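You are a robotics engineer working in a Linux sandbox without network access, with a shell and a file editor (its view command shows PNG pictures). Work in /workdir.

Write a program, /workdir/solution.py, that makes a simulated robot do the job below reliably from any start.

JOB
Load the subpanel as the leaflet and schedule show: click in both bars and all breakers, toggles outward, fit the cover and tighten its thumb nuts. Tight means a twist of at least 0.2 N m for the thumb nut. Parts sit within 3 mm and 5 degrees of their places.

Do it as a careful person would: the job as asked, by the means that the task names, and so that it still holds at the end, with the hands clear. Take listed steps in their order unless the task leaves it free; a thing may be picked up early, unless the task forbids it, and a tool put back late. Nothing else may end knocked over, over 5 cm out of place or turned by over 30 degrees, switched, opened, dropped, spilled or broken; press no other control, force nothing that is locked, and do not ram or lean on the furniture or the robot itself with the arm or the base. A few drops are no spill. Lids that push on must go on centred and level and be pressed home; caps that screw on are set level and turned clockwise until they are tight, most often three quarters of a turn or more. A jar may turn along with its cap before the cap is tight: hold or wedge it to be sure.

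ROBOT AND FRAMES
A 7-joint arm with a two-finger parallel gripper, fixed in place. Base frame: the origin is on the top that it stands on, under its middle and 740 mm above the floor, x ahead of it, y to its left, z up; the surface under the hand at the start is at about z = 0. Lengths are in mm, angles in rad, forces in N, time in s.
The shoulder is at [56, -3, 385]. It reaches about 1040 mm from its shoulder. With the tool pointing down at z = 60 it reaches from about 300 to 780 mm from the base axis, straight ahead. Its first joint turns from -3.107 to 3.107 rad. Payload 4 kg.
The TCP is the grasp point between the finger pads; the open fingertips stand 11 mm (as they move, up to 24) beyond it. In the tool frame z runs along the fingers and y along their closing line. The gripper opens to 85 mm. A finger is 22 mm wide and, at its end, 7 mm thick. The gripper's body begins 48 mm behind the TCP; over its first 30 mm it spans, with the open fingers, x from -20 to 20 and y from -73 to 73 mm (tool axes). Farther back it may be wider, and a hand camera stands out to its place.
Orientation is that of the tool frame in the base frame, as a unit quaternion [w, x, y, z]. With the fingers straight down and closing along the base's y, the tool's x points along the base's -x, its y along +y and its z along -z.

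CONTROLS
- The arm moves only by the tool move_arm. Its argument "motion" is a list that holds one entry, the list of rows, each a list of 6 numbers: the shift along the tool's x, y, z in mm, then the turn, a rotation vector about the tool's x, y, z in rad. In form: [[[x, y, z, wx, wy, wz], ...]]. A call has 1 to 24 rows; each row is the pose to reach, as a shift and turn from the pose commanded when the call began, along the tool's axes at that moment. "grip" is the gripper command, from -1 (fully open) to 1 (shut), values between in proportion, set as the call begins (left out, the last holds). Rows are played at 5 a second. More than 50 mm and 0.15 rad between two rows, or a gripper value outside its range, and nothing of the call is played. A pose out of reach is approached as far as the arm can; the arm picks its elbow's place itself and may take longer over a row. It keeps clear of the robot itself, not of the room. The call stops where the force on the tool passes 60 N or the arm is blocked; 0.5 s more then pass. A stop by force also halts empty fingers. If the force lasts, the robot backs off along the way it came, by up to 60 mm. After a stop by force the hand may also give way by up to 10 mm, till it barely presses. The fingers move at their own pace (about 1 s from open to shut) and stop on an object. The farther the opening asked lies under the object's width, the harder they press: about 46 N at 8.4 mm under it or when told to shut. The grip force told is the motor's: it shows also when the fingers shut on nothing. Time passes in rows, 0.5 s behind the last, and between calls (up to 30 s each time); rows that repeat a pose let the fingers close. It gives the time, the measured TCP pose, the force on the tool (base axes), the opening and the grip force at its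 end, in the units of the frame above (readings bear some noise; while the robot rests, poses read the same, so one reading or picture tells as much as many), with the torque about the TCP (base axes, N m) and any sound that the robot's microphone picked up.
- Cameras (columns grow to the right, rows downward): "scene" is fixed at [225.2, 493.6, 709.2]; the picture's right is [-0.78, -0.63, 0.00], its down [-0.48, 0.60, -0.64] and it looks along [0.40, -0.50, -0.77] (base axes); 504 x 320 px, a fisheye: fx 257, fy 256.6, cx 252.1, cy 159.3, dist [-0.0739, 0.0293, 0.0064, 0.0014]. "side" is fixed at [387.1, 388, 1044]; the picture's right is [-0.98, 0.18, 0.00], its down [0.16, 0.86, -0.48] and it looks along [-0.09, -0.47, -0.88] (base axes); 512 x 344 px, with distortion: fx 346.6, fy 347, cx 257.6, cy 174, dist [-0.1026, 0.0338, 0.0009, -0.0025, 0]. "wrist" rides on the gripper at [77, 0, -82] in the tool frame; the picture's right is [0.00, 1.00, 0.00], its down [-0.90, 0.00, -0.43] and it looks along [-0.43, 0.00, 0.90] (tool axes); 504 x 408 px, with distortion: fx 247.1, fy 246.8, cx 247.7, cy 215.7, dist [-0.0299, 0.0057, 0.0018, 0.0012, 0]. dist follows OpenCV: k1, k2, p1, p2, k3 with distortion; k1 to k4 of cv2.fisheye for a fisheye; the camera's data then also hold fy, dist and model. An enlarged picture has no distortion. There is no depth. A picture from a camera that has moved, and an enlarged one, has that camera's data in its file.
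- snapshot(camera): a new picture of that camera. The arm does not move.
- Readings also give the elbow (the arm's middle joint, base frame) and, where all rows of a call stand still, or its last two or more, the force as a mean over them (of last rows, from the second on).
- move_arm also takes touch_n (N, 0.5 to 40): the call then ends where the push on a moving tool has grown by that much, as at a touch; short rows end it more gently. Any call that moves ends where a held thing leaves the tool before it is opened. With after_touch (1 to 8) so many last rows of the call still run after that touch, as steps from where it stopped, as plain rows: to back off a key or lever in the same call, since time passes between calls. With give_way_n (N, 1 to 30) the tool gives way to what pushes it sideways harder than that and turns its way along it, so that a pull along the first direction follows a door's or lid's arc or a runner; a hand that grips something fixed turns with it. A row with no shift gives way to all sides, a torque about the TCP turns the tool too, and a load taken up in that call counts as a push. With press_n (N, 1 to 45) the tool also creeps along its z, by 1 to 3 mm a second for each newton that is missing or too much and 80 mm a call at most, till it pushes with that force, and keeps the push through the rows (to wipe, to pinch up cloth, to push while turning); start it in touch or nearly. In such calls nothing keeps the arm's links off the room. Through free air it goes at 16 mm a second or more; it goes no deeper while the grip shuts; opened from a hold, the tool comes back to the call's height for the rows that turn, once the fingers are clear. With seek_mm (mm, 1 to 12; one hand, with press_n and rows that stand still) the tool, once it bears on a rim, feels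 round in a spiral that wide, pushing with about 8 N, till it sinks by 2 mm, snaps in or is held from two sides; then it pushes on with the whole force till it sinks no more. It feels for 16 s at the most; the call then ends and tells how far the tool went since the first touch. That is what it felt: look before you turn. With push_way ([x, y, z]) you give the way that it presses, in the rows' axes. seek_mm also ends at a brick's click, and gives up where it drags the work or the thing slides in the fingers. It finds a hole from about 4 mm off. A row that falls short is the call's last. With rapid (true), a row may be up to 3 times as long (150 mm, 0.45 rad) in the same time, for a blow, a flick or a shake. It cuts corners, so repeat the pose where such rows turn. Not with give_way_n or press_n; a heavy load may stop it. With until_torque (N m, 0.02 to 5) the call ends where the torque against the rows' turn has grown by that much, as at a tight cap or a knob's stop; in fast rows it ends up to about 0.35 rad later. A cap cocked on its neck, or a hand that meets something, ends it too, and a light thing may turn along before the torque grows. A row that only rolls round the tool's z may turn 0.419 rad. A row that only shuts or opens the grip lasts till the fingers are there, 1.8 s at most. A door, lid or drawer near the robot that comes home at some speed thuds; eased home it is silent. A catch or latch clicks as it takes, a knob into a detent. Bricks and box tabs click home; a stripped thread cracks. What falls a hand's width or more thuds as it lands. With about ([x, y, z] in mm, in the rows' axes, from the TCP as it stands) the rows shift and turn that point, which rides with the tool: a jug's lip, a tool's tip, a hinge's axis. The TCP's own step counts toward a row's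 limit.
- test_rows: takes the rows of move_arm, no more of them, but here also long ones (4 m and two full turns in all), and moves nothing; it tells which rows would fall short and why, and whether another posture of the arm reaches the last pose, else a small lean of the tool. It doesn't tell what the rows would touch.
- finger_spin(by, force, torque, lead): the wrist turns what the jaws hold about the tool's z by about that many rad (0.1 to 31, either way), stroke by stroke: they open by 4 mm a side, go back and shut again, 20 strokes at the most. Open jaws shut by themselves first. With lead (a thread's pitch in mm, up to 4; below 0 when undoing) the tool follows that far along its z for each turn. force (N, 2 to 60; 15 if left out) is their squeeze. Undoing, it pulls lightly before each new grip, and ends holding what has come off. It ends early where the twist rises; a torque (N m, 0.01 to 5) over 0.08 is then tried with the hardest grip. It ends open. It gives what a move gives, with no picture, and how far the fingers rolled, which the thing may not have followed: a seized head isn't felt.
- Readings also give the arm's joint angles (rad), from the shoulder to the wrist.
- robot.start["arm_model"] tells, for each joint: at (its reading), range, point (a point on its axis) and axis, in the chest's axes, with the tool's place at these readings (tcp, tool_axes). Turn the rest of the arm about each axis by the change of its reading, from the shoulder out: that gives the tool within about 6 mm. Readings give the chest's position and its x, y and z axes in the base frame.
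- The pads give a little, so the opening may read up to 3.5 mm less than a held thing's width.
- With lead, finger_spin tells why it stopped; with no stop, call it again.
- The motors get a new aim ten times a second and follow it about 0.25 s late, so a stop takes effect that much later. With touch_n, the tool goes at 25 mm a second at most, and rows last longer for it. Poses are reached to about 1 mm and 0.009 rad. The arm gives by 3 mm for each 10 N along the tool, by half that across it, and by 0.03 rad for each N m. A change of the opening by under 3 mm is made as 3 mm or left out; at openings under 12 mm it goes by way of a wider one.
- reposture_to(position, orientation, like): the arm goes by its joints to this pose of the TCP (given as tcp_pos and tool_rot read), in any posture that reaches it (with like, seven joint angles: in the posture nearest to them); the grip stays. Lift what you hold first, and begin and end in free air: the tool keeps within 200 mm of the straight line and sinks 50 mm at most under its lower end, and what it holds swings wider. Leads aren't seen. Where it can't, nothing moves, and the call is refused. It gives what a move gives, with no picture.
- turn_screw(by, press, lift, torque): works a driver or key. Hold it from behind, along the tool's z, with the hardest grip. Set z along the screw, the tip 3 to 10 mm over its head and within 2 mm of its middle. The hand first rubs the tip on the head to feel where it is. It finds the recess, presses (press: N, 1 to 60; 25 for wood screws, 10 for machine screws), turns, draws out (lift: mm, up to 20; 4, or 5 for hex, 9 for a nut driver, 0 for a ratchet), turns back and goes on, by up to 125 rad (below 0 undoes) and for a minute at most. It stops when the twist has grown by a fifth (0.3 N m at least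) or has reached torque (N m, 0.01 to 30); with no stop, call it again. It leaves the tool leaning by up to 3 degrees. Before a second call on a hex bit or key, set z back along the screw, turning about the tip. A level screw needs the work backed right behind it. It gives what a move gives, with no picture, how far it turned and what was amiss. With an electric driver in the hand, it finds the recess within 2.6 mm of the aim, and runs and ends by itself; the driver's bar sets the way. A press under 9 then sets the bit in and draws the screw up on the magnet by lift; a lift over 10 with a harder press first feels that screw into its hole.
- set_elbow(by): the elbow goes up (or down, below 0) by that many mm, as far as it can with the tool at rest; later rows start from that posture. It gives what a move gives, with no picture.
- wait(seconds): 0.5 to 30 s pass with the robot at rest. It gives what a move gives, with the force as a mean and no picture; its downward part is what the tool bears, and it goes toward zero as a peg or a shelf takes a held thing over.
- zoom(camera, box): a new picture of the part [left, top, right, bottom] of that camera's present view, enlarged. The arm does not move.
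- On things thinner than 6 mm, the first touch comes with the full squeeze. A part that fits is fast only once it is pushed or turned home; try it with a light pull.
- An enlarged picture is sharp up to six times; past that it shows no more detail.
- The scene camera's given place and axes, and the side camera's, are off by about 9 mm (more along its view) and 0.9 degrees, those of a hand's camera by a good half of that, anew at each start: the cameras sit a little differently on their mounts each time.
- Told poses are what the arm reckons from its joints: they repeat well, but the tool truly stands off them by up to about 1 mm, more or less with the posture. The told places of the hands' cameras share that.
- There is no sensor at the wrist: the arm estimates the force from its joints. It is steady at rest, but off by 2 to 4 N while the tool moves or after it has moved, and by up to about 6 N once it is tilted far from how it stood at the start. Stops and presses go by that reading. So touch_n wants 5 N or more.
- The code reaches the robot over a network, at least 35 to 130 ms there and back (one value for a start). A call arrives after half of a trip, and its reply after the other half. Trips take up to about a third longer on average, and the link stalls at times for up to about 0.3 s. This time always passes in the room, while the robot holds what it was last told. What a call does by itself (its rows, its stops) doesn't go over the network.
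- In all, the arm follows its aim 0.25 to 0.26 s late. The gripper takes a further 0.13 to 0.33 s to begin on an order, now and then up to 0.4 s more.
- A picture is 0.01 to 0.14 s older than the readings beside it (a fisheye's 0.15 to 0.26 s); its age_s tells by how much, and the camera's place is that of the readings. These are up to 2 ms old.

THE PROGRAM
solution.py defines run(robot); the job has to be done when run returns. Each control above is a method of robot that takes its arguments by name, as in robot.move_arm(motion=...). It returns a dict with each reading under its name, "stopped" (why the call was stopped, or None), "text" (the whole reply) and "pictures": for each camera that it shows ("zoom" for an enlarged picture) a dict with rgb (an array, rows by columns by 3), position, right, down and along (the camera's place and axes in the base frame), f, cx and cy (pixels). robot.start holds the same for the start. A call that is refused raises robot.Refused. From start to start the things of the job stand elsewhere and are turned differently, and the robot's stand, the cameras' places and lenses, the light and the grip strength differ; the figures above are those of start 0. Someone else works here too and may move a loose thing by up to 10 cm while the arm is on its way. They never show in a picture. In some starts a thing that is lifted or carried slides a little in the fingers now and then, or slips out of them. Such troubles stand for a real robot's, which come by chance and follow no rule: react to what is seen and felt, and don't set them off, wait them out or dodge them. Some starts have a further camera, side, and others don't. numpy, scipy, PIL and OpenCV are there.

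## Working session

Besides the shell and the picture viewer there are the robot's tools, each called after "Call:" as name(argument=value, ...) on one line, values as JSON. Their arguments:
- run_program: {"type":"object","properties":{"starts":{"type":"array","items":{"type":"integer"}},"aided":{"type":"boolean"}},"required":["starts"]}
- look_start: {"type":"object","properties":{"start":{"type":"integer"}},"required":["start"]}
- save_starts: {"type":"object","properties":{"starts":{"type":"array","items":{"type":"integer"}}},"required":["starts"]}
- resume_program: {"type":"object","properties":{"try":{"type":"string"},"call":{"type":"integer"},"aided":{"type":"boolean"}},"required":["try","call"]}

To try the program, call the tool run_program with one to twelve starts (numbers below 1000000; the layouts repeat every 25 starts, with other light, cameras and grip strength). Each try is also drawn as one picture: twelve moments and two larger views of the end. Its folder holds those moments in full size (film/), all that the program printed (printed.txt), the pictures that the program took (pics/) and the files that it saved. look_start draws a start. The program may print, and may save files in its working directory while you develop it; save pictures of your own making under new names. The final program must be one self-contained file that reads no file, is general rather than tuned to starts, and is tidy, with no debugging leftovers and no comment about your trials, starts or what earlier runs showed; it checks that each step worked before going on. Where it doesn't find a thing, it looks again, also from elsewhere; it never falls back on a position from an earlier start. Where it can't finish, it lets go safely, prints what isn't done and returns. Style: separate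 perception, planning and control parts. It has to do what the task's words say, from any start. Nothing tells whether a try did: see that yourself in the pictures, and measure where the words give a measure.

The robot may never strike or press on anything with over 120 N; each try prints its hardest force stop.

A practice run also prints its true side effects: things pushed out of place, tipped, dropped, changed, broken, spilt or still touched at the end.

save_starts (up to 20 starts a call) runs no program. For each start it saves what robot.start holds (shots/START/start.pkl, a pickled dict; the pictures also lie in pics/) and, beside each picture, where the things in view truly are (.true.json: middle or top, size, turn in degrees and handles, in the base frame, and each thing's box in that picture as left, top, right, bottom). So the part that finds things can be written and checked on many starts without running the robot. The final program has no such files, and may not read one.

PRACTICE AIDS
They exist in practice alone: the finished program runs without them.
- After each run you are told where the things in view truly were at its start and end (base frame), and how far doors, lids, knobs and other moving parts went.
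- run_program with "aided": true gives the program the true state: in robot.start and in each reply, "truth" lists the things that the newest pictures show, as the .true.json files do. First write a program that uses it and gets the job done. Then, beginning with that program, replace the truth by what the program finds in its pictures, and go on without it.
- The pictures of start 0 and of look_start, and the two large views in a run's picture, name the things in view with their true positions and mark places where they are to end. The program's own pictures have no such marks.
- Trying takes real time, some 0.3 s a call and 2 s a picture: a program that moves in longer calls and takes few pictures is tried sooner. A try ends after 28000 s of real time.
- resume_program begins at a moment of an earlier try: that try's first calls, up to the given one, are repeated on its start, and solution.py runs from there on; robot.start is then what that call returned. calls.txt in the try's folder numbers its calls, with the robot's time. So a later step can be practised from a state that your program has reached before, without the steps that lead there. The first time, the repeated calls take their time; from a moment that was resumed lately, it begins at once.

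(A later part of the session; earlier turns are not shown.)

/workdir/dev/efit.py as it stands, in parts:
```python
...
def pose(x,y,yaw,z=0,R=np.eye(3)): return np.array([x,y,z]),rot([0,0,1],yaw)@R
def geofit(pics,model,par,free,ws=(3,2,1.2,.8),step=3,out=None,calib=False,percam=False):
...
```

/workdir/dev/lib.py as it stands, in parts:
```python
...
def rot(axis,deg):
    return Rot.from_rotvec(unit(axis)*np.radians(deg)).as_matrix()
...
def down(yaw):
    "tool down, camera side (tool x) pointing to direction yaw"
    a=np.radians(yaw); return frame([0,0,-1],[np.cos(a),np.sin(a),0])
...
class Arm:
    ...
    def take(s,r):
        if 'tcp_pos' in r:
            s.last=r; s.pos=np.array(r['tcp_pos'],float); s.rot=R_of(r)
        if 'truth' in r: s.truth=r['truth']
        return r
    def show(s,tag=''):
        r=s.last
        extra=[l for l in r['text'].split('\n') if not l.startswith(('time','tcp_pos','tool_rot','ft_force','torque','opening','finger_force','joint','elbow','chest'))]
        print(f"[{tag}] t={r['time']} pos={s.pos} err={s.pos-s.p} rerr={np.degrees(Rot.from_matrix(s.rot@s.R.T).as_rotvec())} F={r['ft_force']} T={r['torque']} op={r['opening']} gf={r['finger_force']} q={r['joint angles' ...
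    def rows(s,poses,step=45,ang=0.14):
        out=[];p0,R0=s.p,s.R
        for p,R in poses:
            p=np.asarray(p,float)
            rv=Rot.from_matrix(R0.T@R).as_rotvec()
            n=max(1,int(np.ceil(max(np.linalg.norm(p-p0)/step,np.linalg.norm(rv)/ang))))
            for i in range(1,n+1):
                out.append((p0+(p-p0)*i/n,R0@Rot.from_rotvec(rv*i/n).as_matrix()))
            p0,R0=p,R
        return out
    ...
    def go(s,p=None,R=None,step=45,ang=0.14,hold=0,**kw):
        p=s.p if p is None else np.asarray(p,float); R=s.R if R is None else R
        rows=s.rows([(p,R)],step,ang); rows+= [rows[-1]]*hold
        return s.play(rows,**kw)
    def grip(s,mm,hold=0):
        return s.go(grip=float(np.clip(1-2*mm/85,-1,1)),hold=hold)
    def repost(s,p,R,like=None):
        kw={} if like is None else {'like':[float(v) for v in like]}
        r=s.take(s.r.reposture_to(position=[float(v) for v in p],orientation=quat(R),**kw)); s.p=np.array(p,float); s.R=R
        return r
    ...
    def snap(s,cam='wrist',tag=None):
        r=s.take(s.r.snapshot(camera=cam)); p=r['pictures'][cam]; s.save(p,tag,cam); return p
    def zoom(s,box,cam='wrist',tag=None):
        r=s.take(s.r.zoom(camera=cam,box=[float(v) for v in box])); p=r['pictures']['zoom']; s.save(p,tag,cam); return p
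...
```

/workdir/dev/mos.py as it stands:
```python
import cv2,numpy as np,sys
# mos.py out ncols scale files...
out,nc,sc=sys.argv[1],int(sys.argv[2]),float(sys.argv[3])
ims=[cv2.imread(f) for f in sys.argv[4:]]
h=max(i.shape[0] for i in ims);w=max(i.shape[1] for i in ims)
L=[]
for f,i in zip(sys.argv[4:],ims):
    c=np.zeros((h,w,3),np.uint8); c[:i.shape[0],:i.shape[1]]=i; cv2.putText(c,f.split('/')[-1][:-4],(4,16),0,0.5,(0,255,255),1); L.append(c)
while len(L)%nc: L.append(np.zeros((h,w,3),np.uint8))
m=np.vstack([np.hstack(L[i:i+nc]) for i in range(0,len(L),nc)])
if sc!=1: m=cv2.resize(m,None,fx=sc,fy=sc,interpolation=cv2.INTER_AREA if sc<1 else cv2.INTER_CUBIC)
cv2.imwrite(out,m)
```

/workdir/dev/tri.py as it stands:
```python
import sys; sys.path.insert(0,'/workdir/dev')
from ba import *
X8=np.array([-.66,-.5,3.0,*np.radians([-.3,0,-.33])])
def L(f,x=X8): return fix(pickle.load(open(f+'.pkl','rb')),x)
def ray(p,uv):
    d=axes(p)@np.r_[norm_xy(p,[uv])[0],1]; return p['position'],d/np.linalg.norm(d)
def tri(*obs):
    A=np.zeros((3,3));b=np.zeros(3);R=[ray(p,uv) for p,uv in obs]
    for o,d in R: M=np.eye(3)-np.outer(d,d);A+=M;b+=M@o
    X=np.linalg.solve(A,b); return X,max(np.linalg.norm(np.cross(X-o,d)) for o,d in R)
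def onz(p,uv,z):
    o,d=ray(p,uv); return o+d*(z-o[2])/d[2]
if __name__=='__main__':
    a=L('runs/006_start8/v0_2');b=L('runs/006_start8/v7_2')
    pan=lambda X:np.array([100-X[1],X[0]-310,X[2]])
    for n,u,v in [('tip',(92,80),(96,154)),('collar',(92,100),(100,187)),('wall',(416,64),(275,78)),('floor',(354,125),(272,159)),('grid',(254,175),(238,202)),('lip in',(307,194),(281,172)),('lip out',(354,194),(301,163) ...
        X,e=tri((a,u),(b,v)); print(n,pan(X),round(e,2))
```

View /workdir/tmp/a.png

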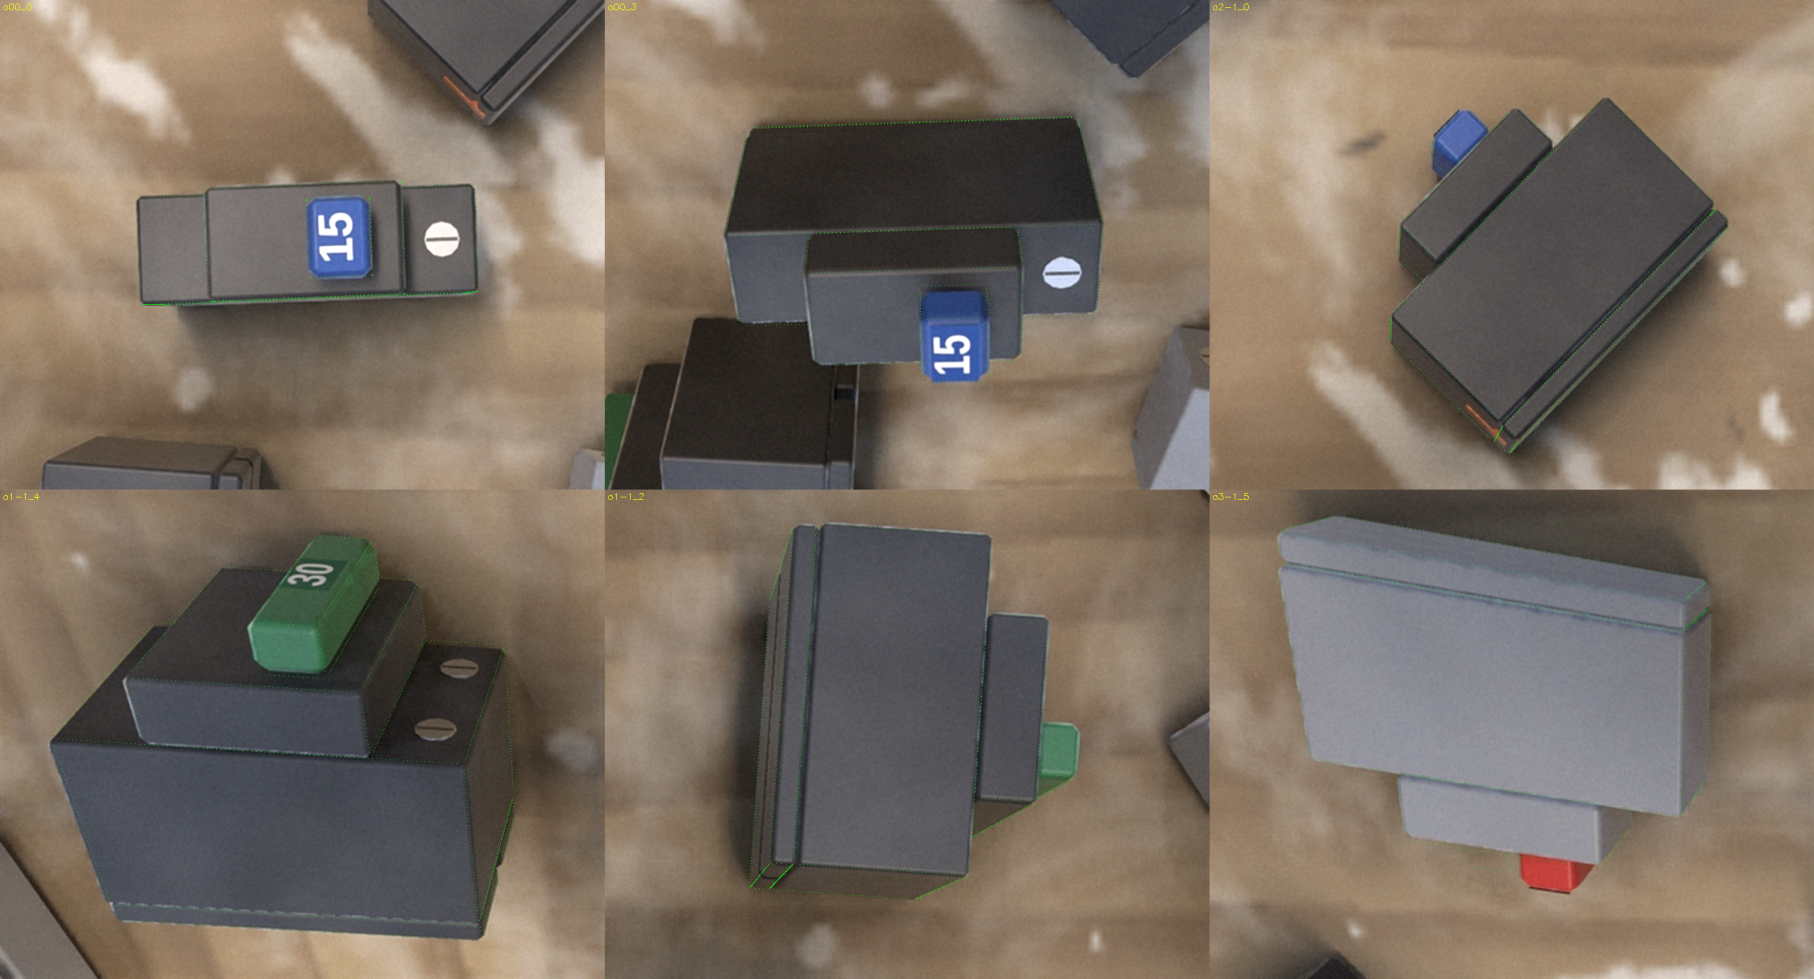

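```bash
cd /workdir; cat > dev/g_c.py <<'EOF'
from efit import *
G=lambda pat:[L(f[:-4]) for f in sorted(glob.glob('runs/007_start8/'+pat+'.pkl'))]
def cover(p):
    globals().update(p)
    B=[[[-145,-125,0],[-w1,125,t]],[[w1,-125,0],[145,125,t]],[[-w0,-wy,0],[w0,wy,t]],[[-w1,wy,0],[w1,125,t]],[[-w1,-125,0],[w1,-wy,t]],[[-hx,-hy,t],[hx,hy,hz]]]
    return B,[(0,s*sy,t,sr) for s in(-1,1)],pose(X,Y,yaw)
a=L('runs/007_start8/c0_0')
for uv in [(199,118),(240,120),(233,287),(259,106),(127,85)]: print((onz(a,uv,2)-[254,-234,0])@rot([0,0,1],-92))
par=dict(X=254.5,Y=-234,yaw=-92,w1=64,w0=19.5,wy=91,t=2,hx=7,hy=65,hz=18,sy=107,sr=4.5)
pics=G('c?_[012]')
par=geofit(pics,cover,par,['X','Y','yaw'],ws=(3,1.5),step=3)
par=geofit(pics,cover,par,list(par),ws=(2,1.5,1,.7),step=3,percam=True,out='tmp/oc')
def bar(p):
    globals().update(p); return [[[-w,-l,0],[w,l,h]]],[],pose(X,Y,yaw)
par=geofit(G('c?_3'),bar,dict(X=503,Y=-310,yaw=-79,w=8.5,l=45,h=14),['X','Y','yaw','w','l','h'],ws=(3,2,1,.7),step=1.5,out='tmp/ob')
def nut(p):
    globals().update(p); return [[[X-.1,Y-.1,0],[X+.1,Y+.1,4]]],[(X,Y,h,r),(X,Y,h,r0)],pose(0,0,0)
P=onz(a,(298,376),10); print(P)
pics=G('c?_0')+G('c?')
par=geofit(pics,nut,dict(X=P[0],Y=P[1],h=10,r=13,r0=3),['X','Y','h','r','r0'],ws=(3,2,1,.7),step=1.5,out='tmp/on')
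EOF
python3 dev/g_c.py
```

```text
[ 63.09 -88.76   2.  ]
[ 18.81 -88.45   2.  ]
[18.82 91.84  2.  ]
[  -1.02 -104.36    2.  ]
[ 142.14 -121.01    2.  ]
n 11385 med 0.508 {'X': 255.12, 'Y': -234.25, 'yaw': -92.15} []
n 12817 med 0.157 {'X': 255.07, 'Y': -234.21, 'yaw': -92.23, 'w1': 64.06, 'w0': 19.06, 'wy': 91.01, 't': 0.0, 'hx': 6.56, 'hy': 65.39, 'hz': 14.49, 'sy': 106.88, 'sr': 3.76} [ 0.09 -0.93  0.12 -0.24 -0.58 -0.26]
n 970 med 0.161 {'X': 503.26, 'Y': -309.72, 'yaw': -79.48, 'w': 8.41, 'l': 44.19, 'h': 13.21} []
[ 438.13 -186.27   10.  ]
n 480 med 0.147 {'X': 436.81, 'Y': -187.54, 'h': 14.17, 'r': 13.23, 'r0': 2.26} []
```

```bash
cd /workdir; cat > solution.py <<'EOF'
import sys; sys.path.insert(0,'/workdir/dev')
from lib import *
def run(robot):
    a=Arm(robot)
    R=down(180)
    a.go([430,-120,150],R); 
    for op in (85,60,42,26,14,0):
        a.go([430,-120,40],R); a.grip(op,hold=3); a.show('grip')
        a.snap(tag=f'op{op}')
        a.go([430,-120,0],R,step=3,touch_n=6); a.show(f'touch {op}')
        a.take(robot.wait(seconds=.5)); a.show('w')
    a.go([430,-120,200],R); a.grip(62)
    R=down(182.5)
    a.go([284.3,457,200],R); a.go([284.3,457,100],R); a.go([284.3,457,67],R); a.show('at')
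    a.go(grip=1,hold=3); a.show('grasp'); a.snap(tag='held')
    a.go([284.3,457,200]); a.show('lift'); a.snap(tag='held2')
    R=down(180)
    a.go([335.4,141.6,200],R); a.go([335.4,141.6,100],R); a.show('above'); a.snap(tag='above')
    for z in range(90,60,-2):
        r=a.go([335.4,141.6,z],R,hold=2); a.show(z)
        if r['stopped'] or r['ft_force'][2]>50: break
    a.snap(tag='in')
    a.grip(55,hold=2); a.show('open'); a.go([335.4,141.6,150]); a.snap(tag='after')
    a.zoom([150,100,350,260],tag='afterz')
EOF
```

```text
(no output)
```

Call:
run_program(starts=[8])

```text
start 8: the program ran to its end; ended at 77 s after 63 calls; force stops 0; side effects: none; picture: runs/008_start8/film.png
truly, at the start (base frame, mm): subpanel middle [310.0, 100.0, 42.0], turned -90.0 degrees; panel cover middle [254.0, -234.0, 9.0], turned -92.0 degrees; neutral bar middle [469.0, -1.0, 7.0], turned 7.0 degrees; ground bar middle [503.0, -310.0, 7.0], turned -79.0 degrees; dryer breaker middle [370.0, 407.0, 25.0], turned -4.0 degrees; fifteen amp breaker middle [284.0, 457.0, 34.0], turned -88.0 degrees; ground fault breaker middle [96.0, 306.0, 12.0], turned -78.0 degrees; fifteen amp breaker middle [240.0, 633.0, 12.0], turned -148.0 degrees; fifteen amp breaker middle [200.0, 503.0, 12.0], turned -44.0 degrees; ground fault breaker middle [462.0, 301.0, 12.0], turned 42.0 degrees; twenty amp breaker middle [486.0, 587.0, 12.0], turned -151.0 degrees; arc fault breaker middle [88.0, 418.0, 12.0], turned -173.0 degrees; twenty amp breaker middle [350.0, 561.0, 12.0], turned -99.0 degrees; range breaker middle [491.0, 477.0, 25.0], turned 100.0 degrees; arc fault breaker middle [212.0, 317.0, 12.0], turned 119.0 degrees; twenty amp breaker middle [360.0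, 286.0, 12.0], turned 33.0 degrees
truly, at the end (base frame, mm): subpanel middle [310.0, 100.0, 42.0], turned -90.0 degrees; panel cover middle [254.0, -234.0, 9.0], turned -92.0 degrees; neutral bar middle [469.0, -1.0, 7.0], turned 7.0 degrees; ground bar middle [503.0, -310.0, 7.0], turned -79.0 degrees; dryer breaker middle [370.0, 407.0, 25.0], turned -4.0 degrees; fifteen amp breaker middle [335.0, 142.0, 48.0], turned -90.0 degrees; ground fault breaker middle [96.0, 306.0, 12.0], turned -78.0 degrees; fifteen amp breaker middle [240.0, 633.0, 12.0], turned -148.0 degrees; fifteen amp breaker middle [200.0, 503.0, 12.0], turned -44.0 degrees; ground fault breaker middle [462.0, 301.0, 12.0], turned 42.0 degrees; twenty amp breaker middle [486.0, 587.0, 12.0], turned -151.0 degrees; arc fault breaker middle [88.0, 418.0, 12.0], turned -173.0 degrees; twenty amp breaker middle [350.0, 561.0, 12.0], turned -99.0 degrees; range breaker middle [491.0, 477.0, 25.0], turned 100.0 degrees; arc fault breaker middle [212.0, 317.0, 12.0], turned 119.0 degrees; twenty amp breaker middle [360.0, 286.0, 12.0], turned 33.0 degrees
p=42.0 gf=46.0 q=[0.23, 0.738, -0.319, 2.3, 1.004, 0.248, 1.682] stop=None ['mean force: [-0.03, 0.02, 8.71]']
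[78] t=64.1 pos=[336.8 142.2  84.9] err=[1.4 0.6 6.9] rerr=[0.11 0.34 0.11] F=[-0.3, -0.4, 14.8] T=[-0.24, 0.27, 0.01] op=42.0 gf=46.0 q=[0.23, 0.738, -0.319, 2.3, 1.005, 0.248, 1.681] stop=None ['mean force: [-0.5, -0.44, 14.78]']
[76] t=65.3 pos=[336.8 142.2  84.8] err=[1.4 0.6 8.8] rerr=[0.   0.34 0.11] F=[-1.1, -0.7, 20.5] T=[-0.25, 0.25, 0.0] op=42.0 gf=46.2 q=[0.234, 0.738, -0.316, 2.3, 1.007, 0.246, 1.679] stop=None ['mean force: [-0.94, -0.67, 20.61]']
[74] t=66.4 pos=[336.5 141.6  83.7] err=[1.1 0.  9.7] rerr=[0.11 0.34 0.11] F=[-1.3, -2.4, 23.6] T=[-0.05, 0.31, 0.04] op=42.0 gf=46.2 q=[0.234, 0.74, -0.312, 2.3, 1.011, 0.243, 1.676] stop=None ['mean force: [-1.15, -2.36, 23.89]', 'heard: snap']
[72] t=67.6 pos=[336.5 141.6  83.7] err=[ 1.1  0.  11.7] rerr=[0.11 0.34 0.11] F=[-0.3, -3.7, 29.2] T=[-0.04, 0.39, 0.04] op=42.0 gf=46.6 q=[0.236, 0.74, -0.312, 2.302, 1.012, 0.243, 1.674] stop=None ['mean force: [-0.44, -3.71, 29.32]']
[70] t=68.8 pos=[336.4 141.6  83.7] err=[ 1.   0.  13.7] rerr=[0.11 0.23 0.11] F=[-0.9, -3.7, 34.9] T=[-0.07, 0.37, 0.02] op=42.0 gf=45.8 q=[0.243, 0.738, -0.305, 2.304, 1.018, 0.237, 1.667] stop=None ['mean force: [-0.92, -3.83, 34.92]']
[68] t=70.0 pos=[336.4 141.6  83.6] err=[ 1.   0.  15.6] rerr=[0.   0.   0.11] F=[-1.8, -3.7, 40.1] T=[-0.06, 0.27, 0.01] op=42.0 gf=46.7 q=[0.251, 0.737, -0.293, 2.307, 1.025, 0.229, 1.658] stop=None ['mean force: [-1.72, -3.74, 40.23]']
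[66] t=71.1 pos=[336.4 141.6  83.3] err=[ 1.   0.  17.3] rerr=[-0.   -0.23  0.11] F=[-1.9, -4.0, 45.0] T=[-0.1, 0.25, 0.04] op=42.0 gf=46.6 q=[0.265, 0.735, -0.281, 2.309, 1.031, 0.22, 1.648] stop=None ['mean force: [-1.94, -3.93, 45.09]']
[64] t=72.3 pos=[336.5 141.7  82. ] err=[ 1.1  0.1 18. ] rerr=[-0.   -0.34  0.11] F=[-2.4, -4.4, 45.3] T=[-0.07, 0.19, 0.05] op=42.0 gf=47.2 q=[0.274, 0.737, -0.267, 2.311, 1.038, 0.211, 1.641] stop=None ['mean force: [-2.49, -4.57, 45.82]']
[62] t=73.5 pos=[336.5 141.6  80.6] err=[ 1.1  0.  18.6] rerr=[-0.   -0.23  0.11] F=[-2.2, -4.4, 48.8] T=[0.02, 0.22, 0.01] op=42.0 gf=46.8 q=[0.276, 0.742, -0.264, 2.309, 1.044, 0.208, 1.637] stop=None ['mean force: [-2.22, -4.32, 48.73]']
[open] t=75.6 pos=[336.2 141.5  80.5] err=[ 0.8 -0.1 18.5] rerr=[-0.   -0.23  0.11] F=[1.6, -0.4, -0.3] T=[0.0, 0.2, 0.09] op=55.2 gf=0.0 q=[0.276, 0.74, -0.264, 2.311, 1.044, 0.206, 1.637] stop=None ['mean force: [1.39, -0.37, -0.14]']
```

```bash
cd /workdir/runs/008_start8; sed -e 's/rerr=\[[^]]*\]//; s/q=\[[^]]*\]//; s/T=\[[^]]*\]//' printed.txt | head -28 | cut -c1-200; python3 /workdir/dev/mos.py /workdir/tmp/a.png 3 1 op85.png op42.png op0.png held2.png above.png afterz.png
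```

```text
[grip] t=5.2 pos=[ 429.6 -119.4   40.6] err=[-0.4  0.6  0.6]  F=[-0.6, -0.5, -1.0]  op=85.2 gf=0.1  stop=None ['mean force: [-0.61, -0.39, -1.03]']
[touch 85] t=8.0 pos=[ 429.7 -119.4   16.9] err=[0. 0. 0.]  F=[0.7, -1.6, -1.7]  op=85.2 gf=0.1  stop=stopped in row 10: the force on the tool changed by as much as was asked; the commanded pose now l
[w] t=9.0 pos=[ 429.7 -119.4   16.8] err=[ 0.   0.  -0.1]  F=[0.7, -1.5, -1.8]  op=85.2 gf=0.1  stop=None ['mean force: [0.66, -1.59, -1.76]']
[grip] t=11.6 pos=[ 429.5 -120.2   39.7] err=[-0.5 -0.2 -0.3]  F=[2.8, -1.7, -0.5]  op=60.4 gf=0.0  stop=None ['mean force: [2.87, -1.54, -0.43]']
[touch 60] t=14.2 pos=[ 430.  -120.8   18.9] err=[0. 0. 0.]  F=[0.9, 0.1, -1.4]  op=60.4 gf=0.0  stop=stopped in row 10: the force on the tool changed by as much as was asked; the commanded pose now l
[w] t=15.2 pos=[ 430.  -120.8   19. ] err=[0.  0.  0.1]  F=[0.9, 0.2, -1.7]  op=60.4 gf=0.0  stop=None ['mean force: [0.87, 0.24, -1.66]']
[grip] t=17.8 pos=[ 430.  -119.5   40.3] err=[0.  0.5 0.3]  F=[0.1, -0.1, -1.4]  op=42.4 gf=0.0  stop=None ['mean force: [0.35, 0.01, -1.43]']
[touch 42] t=20.1 pos=[ 429.7 -119.7   22.2] err=[0. 0. 0.]  F=[0.7, -0.1, 0.6]  op=42.4 gf=0.5  stop=stopped in row 8: the force on the tool changed by as much as was asked; the commanded pose now li
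[w] t=21.2 pos=[ 429.7 -119.7   22.2] err=[0. 0. 0.]  F=[0.7, -0.1, -0.1]  op=42.4 gf=0.0  stop=None ['mean force: [0.72, -0.06, 0.06]']
[grip] t=23.7 pos=[ 430.1 -120.    40.3] err=[0.1 0.  0.3]  F=[0.9, 0.7, -0.7]  op=26.4 gf=0.0  stop=None ['mean force: [1.0, 0.7, -0.66]']
[touch 26] t=25.9 pos=[ 430.2 -119.9   23.7] err=[0. 0. 0.]  F=[0.8, -0.1, 1.3]  op=26.4 gf=0.1  stop=stopped in row 7: the force on the tool changed by as much as was asked; the commanded pose now li
[w] t=26.9 pos=[ 430.1 -119.9   23.7] err=[-0.1  0.   0. ]  F=[0.7, 0.2, 1.1]  op=26.4 gf=0.0  stop=None ['mean force: [0.75, 0.1, 1.1]']
[grip] t=29.5 pos=[ 429.8 -120.3   40. ] err=[-0.2 -0.3  0. ]  F=[-0.5, -0.6, -1.4]  op=14.4 gf=0.1  stop=None ['mean force: [-0.38, -0.61, -1.41]']
[touch 14] t=31.6 pos=[ 430.3 -120.1   24.3] err=[0. 0. 0.]  F=[1.3, -0.1, 0.0]  op=14.4 gf=0.2  stop=stopped in row 7: the force on the tool changed by as much as was asked; the commanded pose now li
[w] t=32.7 pos=[ 430.2 -120.2   24.3] err=[-0.1 -0.1  0. ]  F=[1.7, 0.2, -0.3]  op=14.4 gf=0.2  stop=None ['mean force: [1.55, 0.08, -0.23]']
[grip] t=35.4 pos=[ 429.4 -120.    39.8] err=[-0.6  0.  -0.2]  F=[0.8, -1.6, -2.5]  op=0.0 gf=35.5  stop=None ['mean force: [0.94, -1.62, -2.58]']
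[touch 0] t=37.8 pos=[ 429.5 -120.1   23.8] err=[0. 0. 0.]  F=[2.1, -0.5, 1.6]  op=0.0 gf=35.2  stop=stopped in row 7: the force on the tool changed by as much as was asked; the commanded pose now lie
[w] t=38.8 pos=[ 429.4 -120.1   23.8] err=[-0.1  0.   0. ]  F=[2.2, -0.6, 1.4]  op=0.0 gf=34.7  stop=None ['mean force: [2.14, -0.51, 1.38]']
[at] t=48.8 pos=[285.  457.9  69.8] err=[0.7 0.9 2.8]  F=[1.2, -0.3, -0.6]  op=62.4 gf=0.0  stop=None []
[grasp] t=51.0 pos=[284.9 457.7  69.6] err=[0.6 0.7 2.6]  F=[0.8, -1.1, -0.1]  op=42.0 gf=46.4  stop=None ['mean force: [0.99, -0.72, -0.31]']
[lift] t=52.4 pos=[285.2 457.  202.3] err=[0.9 0.  2.3]  F=[1.7, -2.2, -3.0]  op=42.0 gf=45.9  stop=None []
[above] t=55.8 pos=[336.6 141.5 101.7] err=[ 1.2 -0.1  1.7]  F=[0.6, -0.5, -0.9]  op=42.0 gf=46.3  stop=None []
[90] t=57.1 pos=[335.6 141.8  91.5] err=[0.2 0.2 1.5]  F=[1.0, -1.1, -1.6]  op=42.0 gf=45.9  stop=None ['mean force: [0.98, -1.21, -1.69]']
[88] t=58.2 pos=[336.3 141.6  89.6] err=[0.9 0.  1.6]  F=[-0.6, 0.1, -0.8]  op=42.0 gf=46.3  stop=None ['mean force: [-0.51, 0.06, -0.76]']
[86] t=59.4 pos=[336.2 141.7  87.1] err=[0.8 0.1 1.1]  F=[0.4, -0.3, -0.5]  op=42.0 gf=45.7  stop=None ['mean force: [0.72, -0.52, -0.54]']
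[84] t=60.6 pos=[336.5 141.8  85.5] err=[1.1 0.2 1.5]  F=[1.8, -0.7, 0.0]  op=42.0 gf=46.3  stop=None ['mean force: [1.84, -1.02, -0.06]']
[82] t=61.8 pos=[336.5 141.9  85. ] err=[1.1 0.3 3. ]  F=[0.4, 0.4, 3.1]  op=42.0 gf=45.9  stop=None ['mean force: [0.26, 0.3, 2.78]']
[80] t=62.9 pos=[336.8 142.1  85. ] err=[1.4 0.5 5. ]  F=[0.1, -0.1, 8.6]  op=42.0 gf=46.0  stop=None ['mean force: [-0.03, 0.02, 8.71]']
```

View /workdir/tmp/a.png

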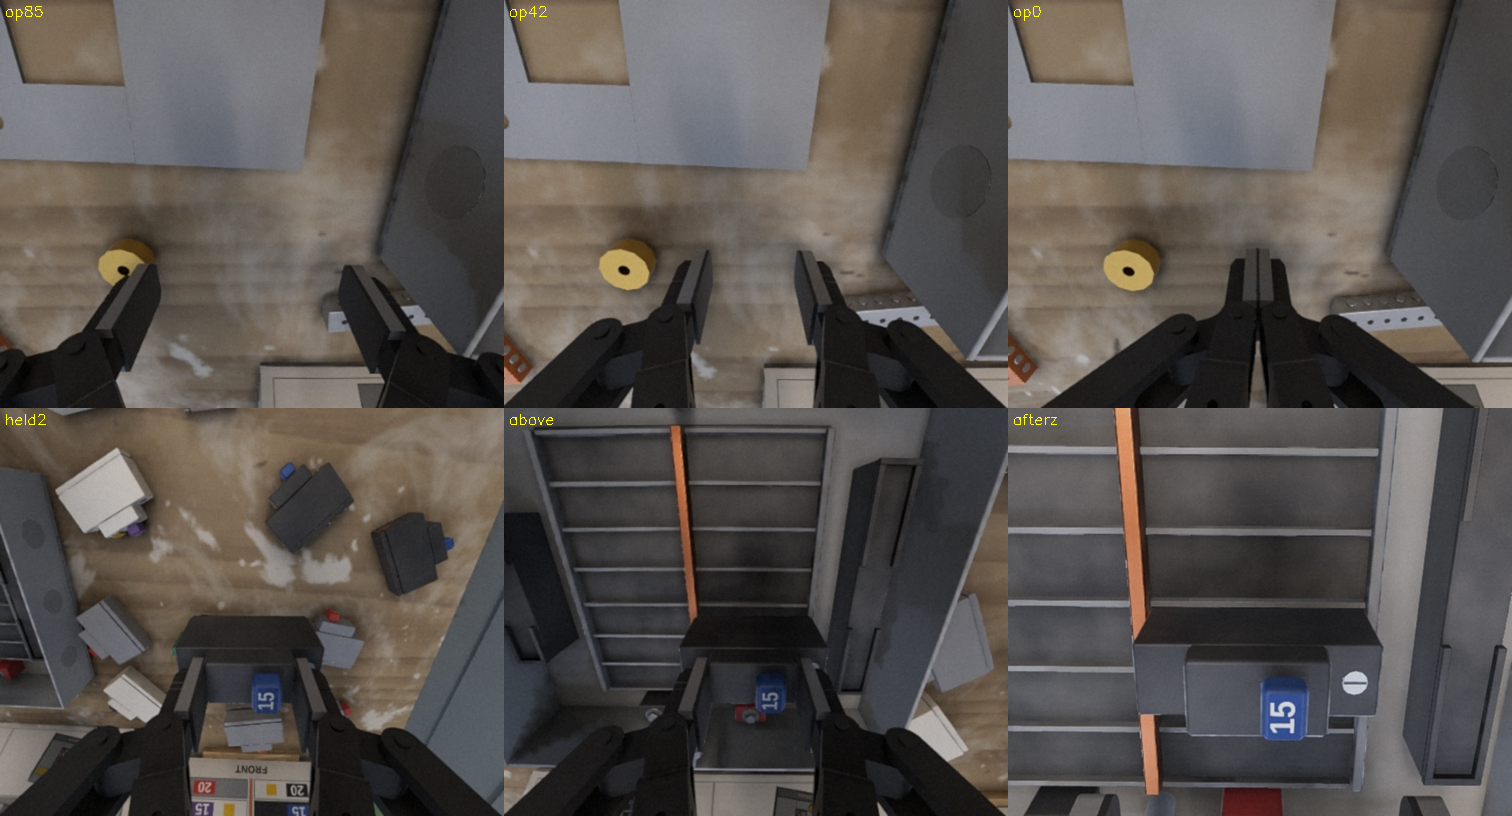

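```bash
cd /workdir; grep -o "stop=stopped.*" runs/008_start8/printed.txt | head -3; cat > dev/t1.py <<'EOF'
from tri import *
a=L('runs/006_start8/v7_2'); b=L('runs/006_start8/v6_0'); c=L('runs/008_start8/afterz')
up=lambda p,x,y:cv2.resize(np.clip(p['rgb'][y:y+150,x:x+190,::-1]*1.5,0,255).astype(np.uint8),None,fx=3.3,fy=3.3,interpolation=cv2.INTER_CUBIC)
cv2.imwrite('tmp/a.png',np.hstack([up(a,120,185),up(b,195,50),up(c,300,160)]))
EOF
python3 dev/t1.py
```

```text
stop=stopped in row 10: the force on the tool changed by as much as was asked; the commanded pose now lies on the row's line, as far along as the tool got ["stopped in row 10: the force on the tool changed by as much as was asked; the commanded pose now lies on the row's line, as far along as the tool got"]
stop=stopped in row 10: the force on the tool changed by as much as was asked; the commanded pose now lies on the row's line, as far along as the tool got ["stopped in row 10: the force on the tool changed by as much as was asked; the commanded pose now lies on the row's line, as far along as the tool got"]
stop=stopped in row 8: the force on the tool changed by as much as was asked; the commanded pose now lies on the row's line, as far along as the tool got ["stopped in row 8: the force on the tool changed by as much as was asked; the commanded pose now lies on the row's line, as far along as the tool got"]
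```

View /workdir/tmp/a.png

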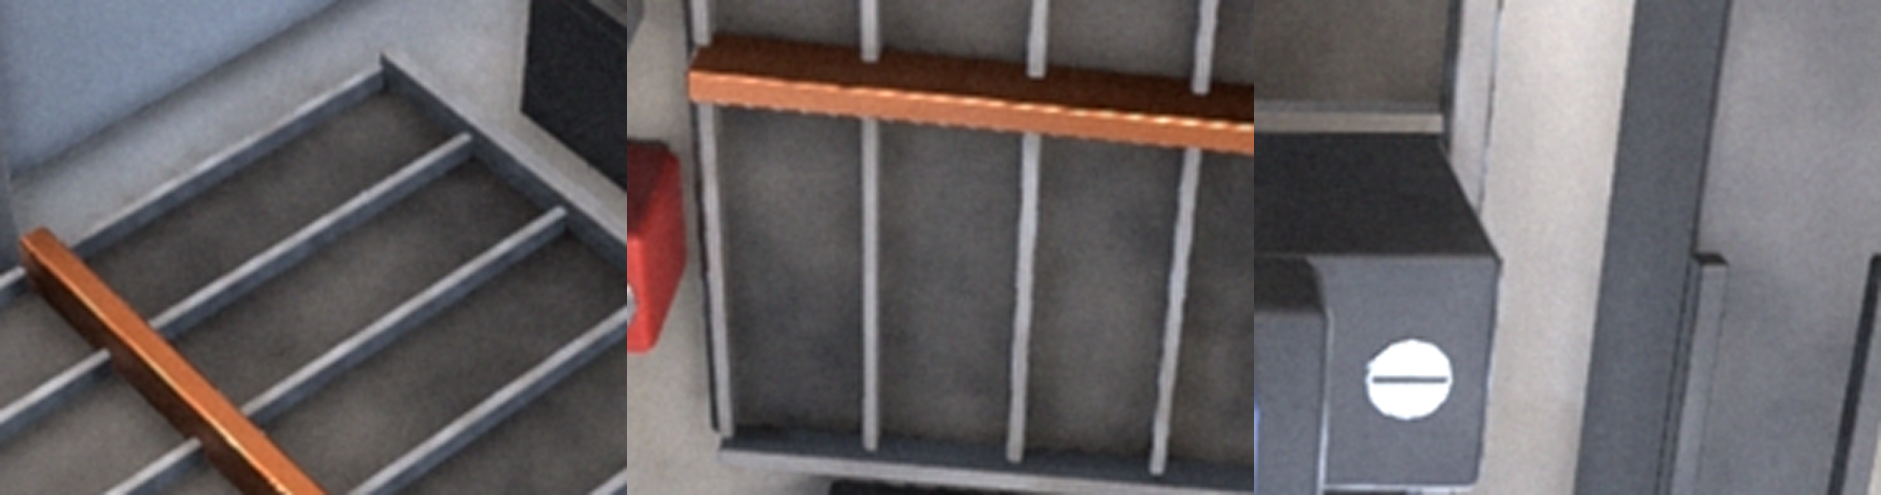

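```bash
cd /workdir; sed -i 's/^par=dict.*/par=dict(X=310.5,Y=100,yaw=-90,wx=145,wy=125,wt=2,wz=61,bx=2.5,by=89,bz=26,gx=82,gt=3.4,gy=90,gz=20,pitch=25.4,dt=2,dz=18,ey=89,et=2,ez=18,fz=14,nx=113,ny=0,nl=73,ng=20,mx=113,my=0,ml=48,mg=20,hw=10.2,hz=34,lt=2.5,lz=38,sy=107,sz=83,sr=2.2,cz=61,cr=5.5)/' dev/g_panel.py;  python3 dev/g_panel.py; python3 - <<'EOF'
import sys; sys.path.insert(0,'dev')
from tri import *
a=L('runs/006_start8/v0_2');b=L('runs/006_start8/v7_2')
pan=lambda X:np.array([100-X[1],X[0]-310.5,X[2]])
print([pan(tri((a,u),(b,(120+x/3.3-.35,185+y/3.3-.35)))[0]) for u,(x,y) in [((248,226),(468,137)),((248,275),(563,210)),((254,175),(387,55)),((92,171),(30,233))]])
EOF
```

```text
n 18741 med 0.427 {'X': 310.94, 'Y': 100.05, 'yaw': -90.15} [-0.05  0.23  0.59  0.34 -0.19  0.76]
n 21505 med 0.128 {'X': 311.01, 'Y': 100.01, 'yaw': -90.0, 'wt': 2.44, 'wz': 61.63, 'bx': 2.26, 'by': 89.2, 'bz': 23.1, 'gx': 82.03, 'gt': 3.61, 'gy': 89.77, 'gz': 18.26, 'pitch': 25.34, 'dt': 2.24, 'dz': 15.95, 'ey': 88.71, 'et': 2.25, 'ez': 15.78, 'fz': 16.06, 'nx': 113.27, 'ny': -0.06, 'nl': 73.08, 'ng': 20.07, 'mx': 113.23, 'my': -0.03, 'ml': 48.08, 'mg': 19.93, 'hw': 10.17, 'hz': 33.69, 'lt': 2.48, 'lz': 37.58, 'sy': 106.74, 'sz': 81.07, 'sr': 1.96, 'cz': 60.8, 'cr': 5.4} [-0.31 -0.54  1.32  0.09  0.04 -0.05]
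[array([-81.03, -63.7 ,  15.43]), array([-80.67, -37.96,  16.19]), array([-84.26, -90.48,  15.78]), array([ -0.53, -89.35,  23.17])]
```

```bash
cd /workdir; python3 - <<'EOF'
s=open('dev/lib.py').read()
a=s.index("    def show(");b=s.index("    def rows(")
s=s[:a]+'''    def show(s,tag='',q=False):
        r=s.last
        extra=[l[:150] for l in r['text'].split('\\n') if not l.startswith(('time','tcp_pos','tool_rot','ft_force','torque','opening','finger_force','joint','elbow','chest','mean f'))]
        f=lambda v,n=1:' '.join(f'{x:.{n}f}' for x in v)
        print(f"[{tag}] t={r['time']} p={f(s.pos)} e={f(s.pos-s.p)} re={f(np.degrees(Rot.from_matrix(s.rot@s.R.T).as_rotvec()))} F={f(r['ft_force'])} T={f(r['torque'],2)} op={r['opening']} gf={r['finger_force']}",f(r['joint angles'],2) if q else '',*extra)
'''+s[b:]
open('dev/lib.py','w').write(s)
EOF
cat > solution.py <<'EOF'
import sys; sys.path.insert(0,'/workdir/dev')
from lib import *
def run(robot):
    a=Arm(robot)
    R=down(180)
    a.go([430,-120,150],R); a.show()
    for d in ([.3,0,0],[.3,0,0],[.3,0,0],[-.3,0,0],[-.3,0,0],[0,.5,0],[0,.5,0],[0,-.5,0],[0,0,-.5],[0,0,-.5],[0,0,0]):
        a.go(a.p+d); a.show(d)
    R=down(270)
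    a.go([361,140,150],R,grip=1)
    for x,y in ((361,140),(373.7,140),(361,100),(361,213),(361,244)):
        p=np.array([x,y,110.]); a.repost(p,R); a.go([x,y,30],step=4,touch_n=5); a.show(('floor',x,y)); a.go([x,y,120])
    a.go([430,-120,200],R); a.grip(62)
    R=down(182.5)
    a.repost([284.3,457,200],R); a.go([284.3,457,100],R); a.go([284.3,457,67],R); a.show('at')
    a.go(grip=1,hold=3); a.show('grasp')
    a.go([284.3,457,200]);
    R=down(180)
    for dx,dy in ((3,0),(1.5,0),(-1.5,0),(0,-2),(0,0)):
        a.repost([335.4+dx,141.6+dy,105],R); a.go([335.4+dx,141.6+dy,70],step=3,touch_n=5); a.show((dx,dy)); 
        a.go(a.p-[0,0,4],hold=2); a.show('   +4')
        if dx or dy: a.go(a.p+[0,0,25])
    a.go(hold=4,press_n=35); a.show('press')
    for i in range(6): a.go(a.p+[0,0,2.5],hold=1); a.show('pull')
EOF
```

```text
(no output)
```

Call:
run_program(starts=[8])

```text
start 8: the program ran to its end; ended at 109 s after 61 calls; force stops 0; side effects: sub l1 is still touched; picture: runs/009_start8/film.png
truly, at the start (base frame, mm): subpanel middle [310.0, 100.0, 42.0], turned -90.0 degrees; panel cover middle [254.0, -234.0, 9.0], turned -92.0 degrees; neutral bar middle [469.0, -1.0, 7.0], turned 7.0 degrees; ground bar middle [503.0, -310.0, 7.0], turned -79.0 degrees; dryer breaker middle [370.0, 407.0, 25.0], turned -4.0 degrees; fifteen amp breaker middle [284.0, 457.0, 34.0], turned -88.0 degrees; ground fault breaker middle [96.0, 306.0, 12.0], turned -78.0 degrees; fifteen amp breaker middle [240.0, 633.0, 12.0], turned -148.0 degrees; fifteen amp breaker middle [200.0, 503.0, 12.0], turned -44.0 degrees; ground fault breaker middle [462.0, 301.0, 12.0], turned 42.0 degrees; twenty amp breaker middle [486.0, 587.0, 12.0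], turned -151.0 degrees; arc fault breaker middle [88.0, 418.0, 12.0], turned -173.0 degrees; twenty amp breaker middle [350.0, 561.0, 12.0], turned -99.0 degrees; range breaker middle [491.0, 477.0, 25.0], turned 100.0 degrees; arc fault breaker middle [212.0, 317.0, 12.0], turned 119.0 degrees; twenty amp breaker middle [360.0, 286.0, 12.0], turned 33.0 degrees
truly, at the end (base frame, mm): subpanel middle [310.0, 100.0, 42.0], turned -90.0 degrees; panel cover middle [254.0, -234.0, 9.0], turned -92.0 degrees; neutral bar middle [469.0, -1.0, 7.0], turned 7.0 degrees; ground bar middle [503.0, -310.0, 7.0], turned -79.0 degrees; dryer breaker middle [370.0, 407.0, 25.0], turned -4.0 degrees; fifteen amp breaker middle [335.0, 141.0, 48.0], turned -90.0 degrees; ground fault breaker middle [96.0, 306.0, 12.0], turned -78.0 degrees; fifteen amp breaker middle [240.0, 633.0, 12.0], turned -148.0 degrees; fifteen amp breaker middle [200.0, 503.0, 12.0], turned -44.0 degrees; ground fault breaker middle [462.0, 301.0, 12.0], turned 42.0 degrees; twenty amp breaker middle [486.0, 587.0, 12.0], turned -151.0 degrees; arc fault breaker middle [88.0, 418.0, 12.0], turned -173.0 degrees; twenty amp breaker middle [350.0, 561.0, 12.0], turned -99.0 degrees; range breaker middle [491.0, 477.0, 25.0], turned 100.0 degrees; arc fault breaker middle [212.0, 317.0, 12.0], turned 119.0 degrees; twenty amp breaker middle [360.0, 286.0, 12.0], turned 33.0 degrees
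s on the row's line, as far along as the tool got
[   +4] t=80.7 p=338.4 141.9 85.3 e=0.2 0.1 3.9 re=-0.0 -0.2 0.0 F=0.2 0.5 5.3 T=-0.15 0.20 -0.03 op=42.0 gf=46.7 
[(1.5, 0)] t=84.9 p=336.0 141.6 81.9 e=0.0 0.0 0.0 re=0.0 0.0 0.0 F=1.7 0.3 0.0 T=0.07 0.49 -0.03 op=42.0 gf=46.4  stopped in row 10: the force on the tool changed by as much as was asked; the commanded pose now lies on the row's line, as far along as the tool got
[   +4] t=86.1 p=336.3 141.8 81.7 e=0.3 0.2 3.8 re=-0.1 0.2 0.2 F=-1.6 -0.5 10.4 T=0.10 0.36 0.05 op=42.0 gf=46.5 
[(-1.5, 0)] t=90.1 p=334.9 141.4 83.6 e=0.0 0.0 0.0 re=0.0 0.0 0.0 F=2.9 0.1 -1.6 T=-0.12 0.22 0.01 op=42.0 gf=46.1  stopped in row 9: the force on the tool changed by as much as was asked; the commanded pose now lies on the row's line, as far along as the tool got
[   +4] t=91.3 p=334.9 141.5 81.8 e=0.0 0.1 2.2 re=0.1 -0.0 0.1 F=4.3 0.4 2.9 T=-0.15 0.37 0.10 op=42.0 gf=45.9 
[(0, -2)] t=94.8 p=335.7 139.9 91.4 e=0.0 0.0 0.0 re=0.0 0.0 0.0 F=1.3 0.1 -1.7 T=-0.03 0.36 -0.12 op=42.0 gf=46.6  stopped in row 7: the force on the tool changed by as much as was asked; the commanded pose now lies on the row's line, as far along as the tool got
[   +4] t=96.0 p=335.6 140.6 87.5 e=-0.1 0.7 0.1 re=0.5 -0.1 0.1 F=1.2 0.9 -1.3 T=0.33 0.13 -0.05 op=42.0 gf=46.0 
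[(0, 0)] t=100.2 p=335.3 141.1 81.8 e=0.0 0.0 0.0 re=0.0 0.0 0.0 F=1.5 -1.5 -0.4 T=0.23 0.43 0.06 op=42.0 gf=46.6  stopped in row 10: the force on the tool changed by as much as was asked; the commanded pose now lies on the row's line, as far along as the tool got
[   +4] t=101.4 p=335.4 141.3 81.6 e=0.1 0.2 3.8 re=0.0 0.0 0.0 F=1.0 -1.8 10.8 T=0.16 0.52 0.06 op=42.0 gf=45.9 
[press] t=103.0 p=335.8 141.5 80.7 e=0.0 0.0 0.0 re=0.0 0.0 0.0 F=-2.5 -3.6 35.5 T=0.14 0.49 0.00 op=42.0 gf=46.2  heard: snap
[pull] t=103.9 p=335.8 141.5 80.7 e=0.0 0.0 -2.5 re=0.0 0.0 0.0 F=-1.7 -3.5 27.1 T=0.15 0.42 0.03 op=42.0 gf=46.0 
[pull] t=104.9 p=335.8 141.5 80.7 e=0.0 0.0 -5.0 re=0.0 0.0 0.0 F=-1.0 -3.2 21.5 T=0.15 0.37 0.04 op=42.0 gf=46.7 
[pull] t=105.9 p=335.8 141.5 80.7 e=0.0 0.0 -7.5 re=0.0 0.0 0.0 F=-0.4 -2.8 13.1 T=0.18 0.31 0.05 op=42.0 gf=46.6 
[pull] t=106.8 p=335.8 141.5 80.7 e=0.0 0.0 -10.0 re=0.0 0.0 0.0 F=-0.1 -2.6 7.2 T=0.19 0.22 0.04 op=42.0 gf=46.4 
[pull] t=107.8 p=335.8 141.5 80.7 e=0.0 0.0 -12.5 re=0.0 0.0 0.0 F=0.5 -1.8 -1.7 T=0.20 0.16 0.07 op=42.0 gf=46.5 
[pull] t=108.8 p=335.9 141.5 80.7 e=0.1 0.0 -15.0 re=0.0 0.0 0.0 F=0.5 -1.2 -8.7 T=0.20 0.17 0.04 op=42.0 gf=46.1
```

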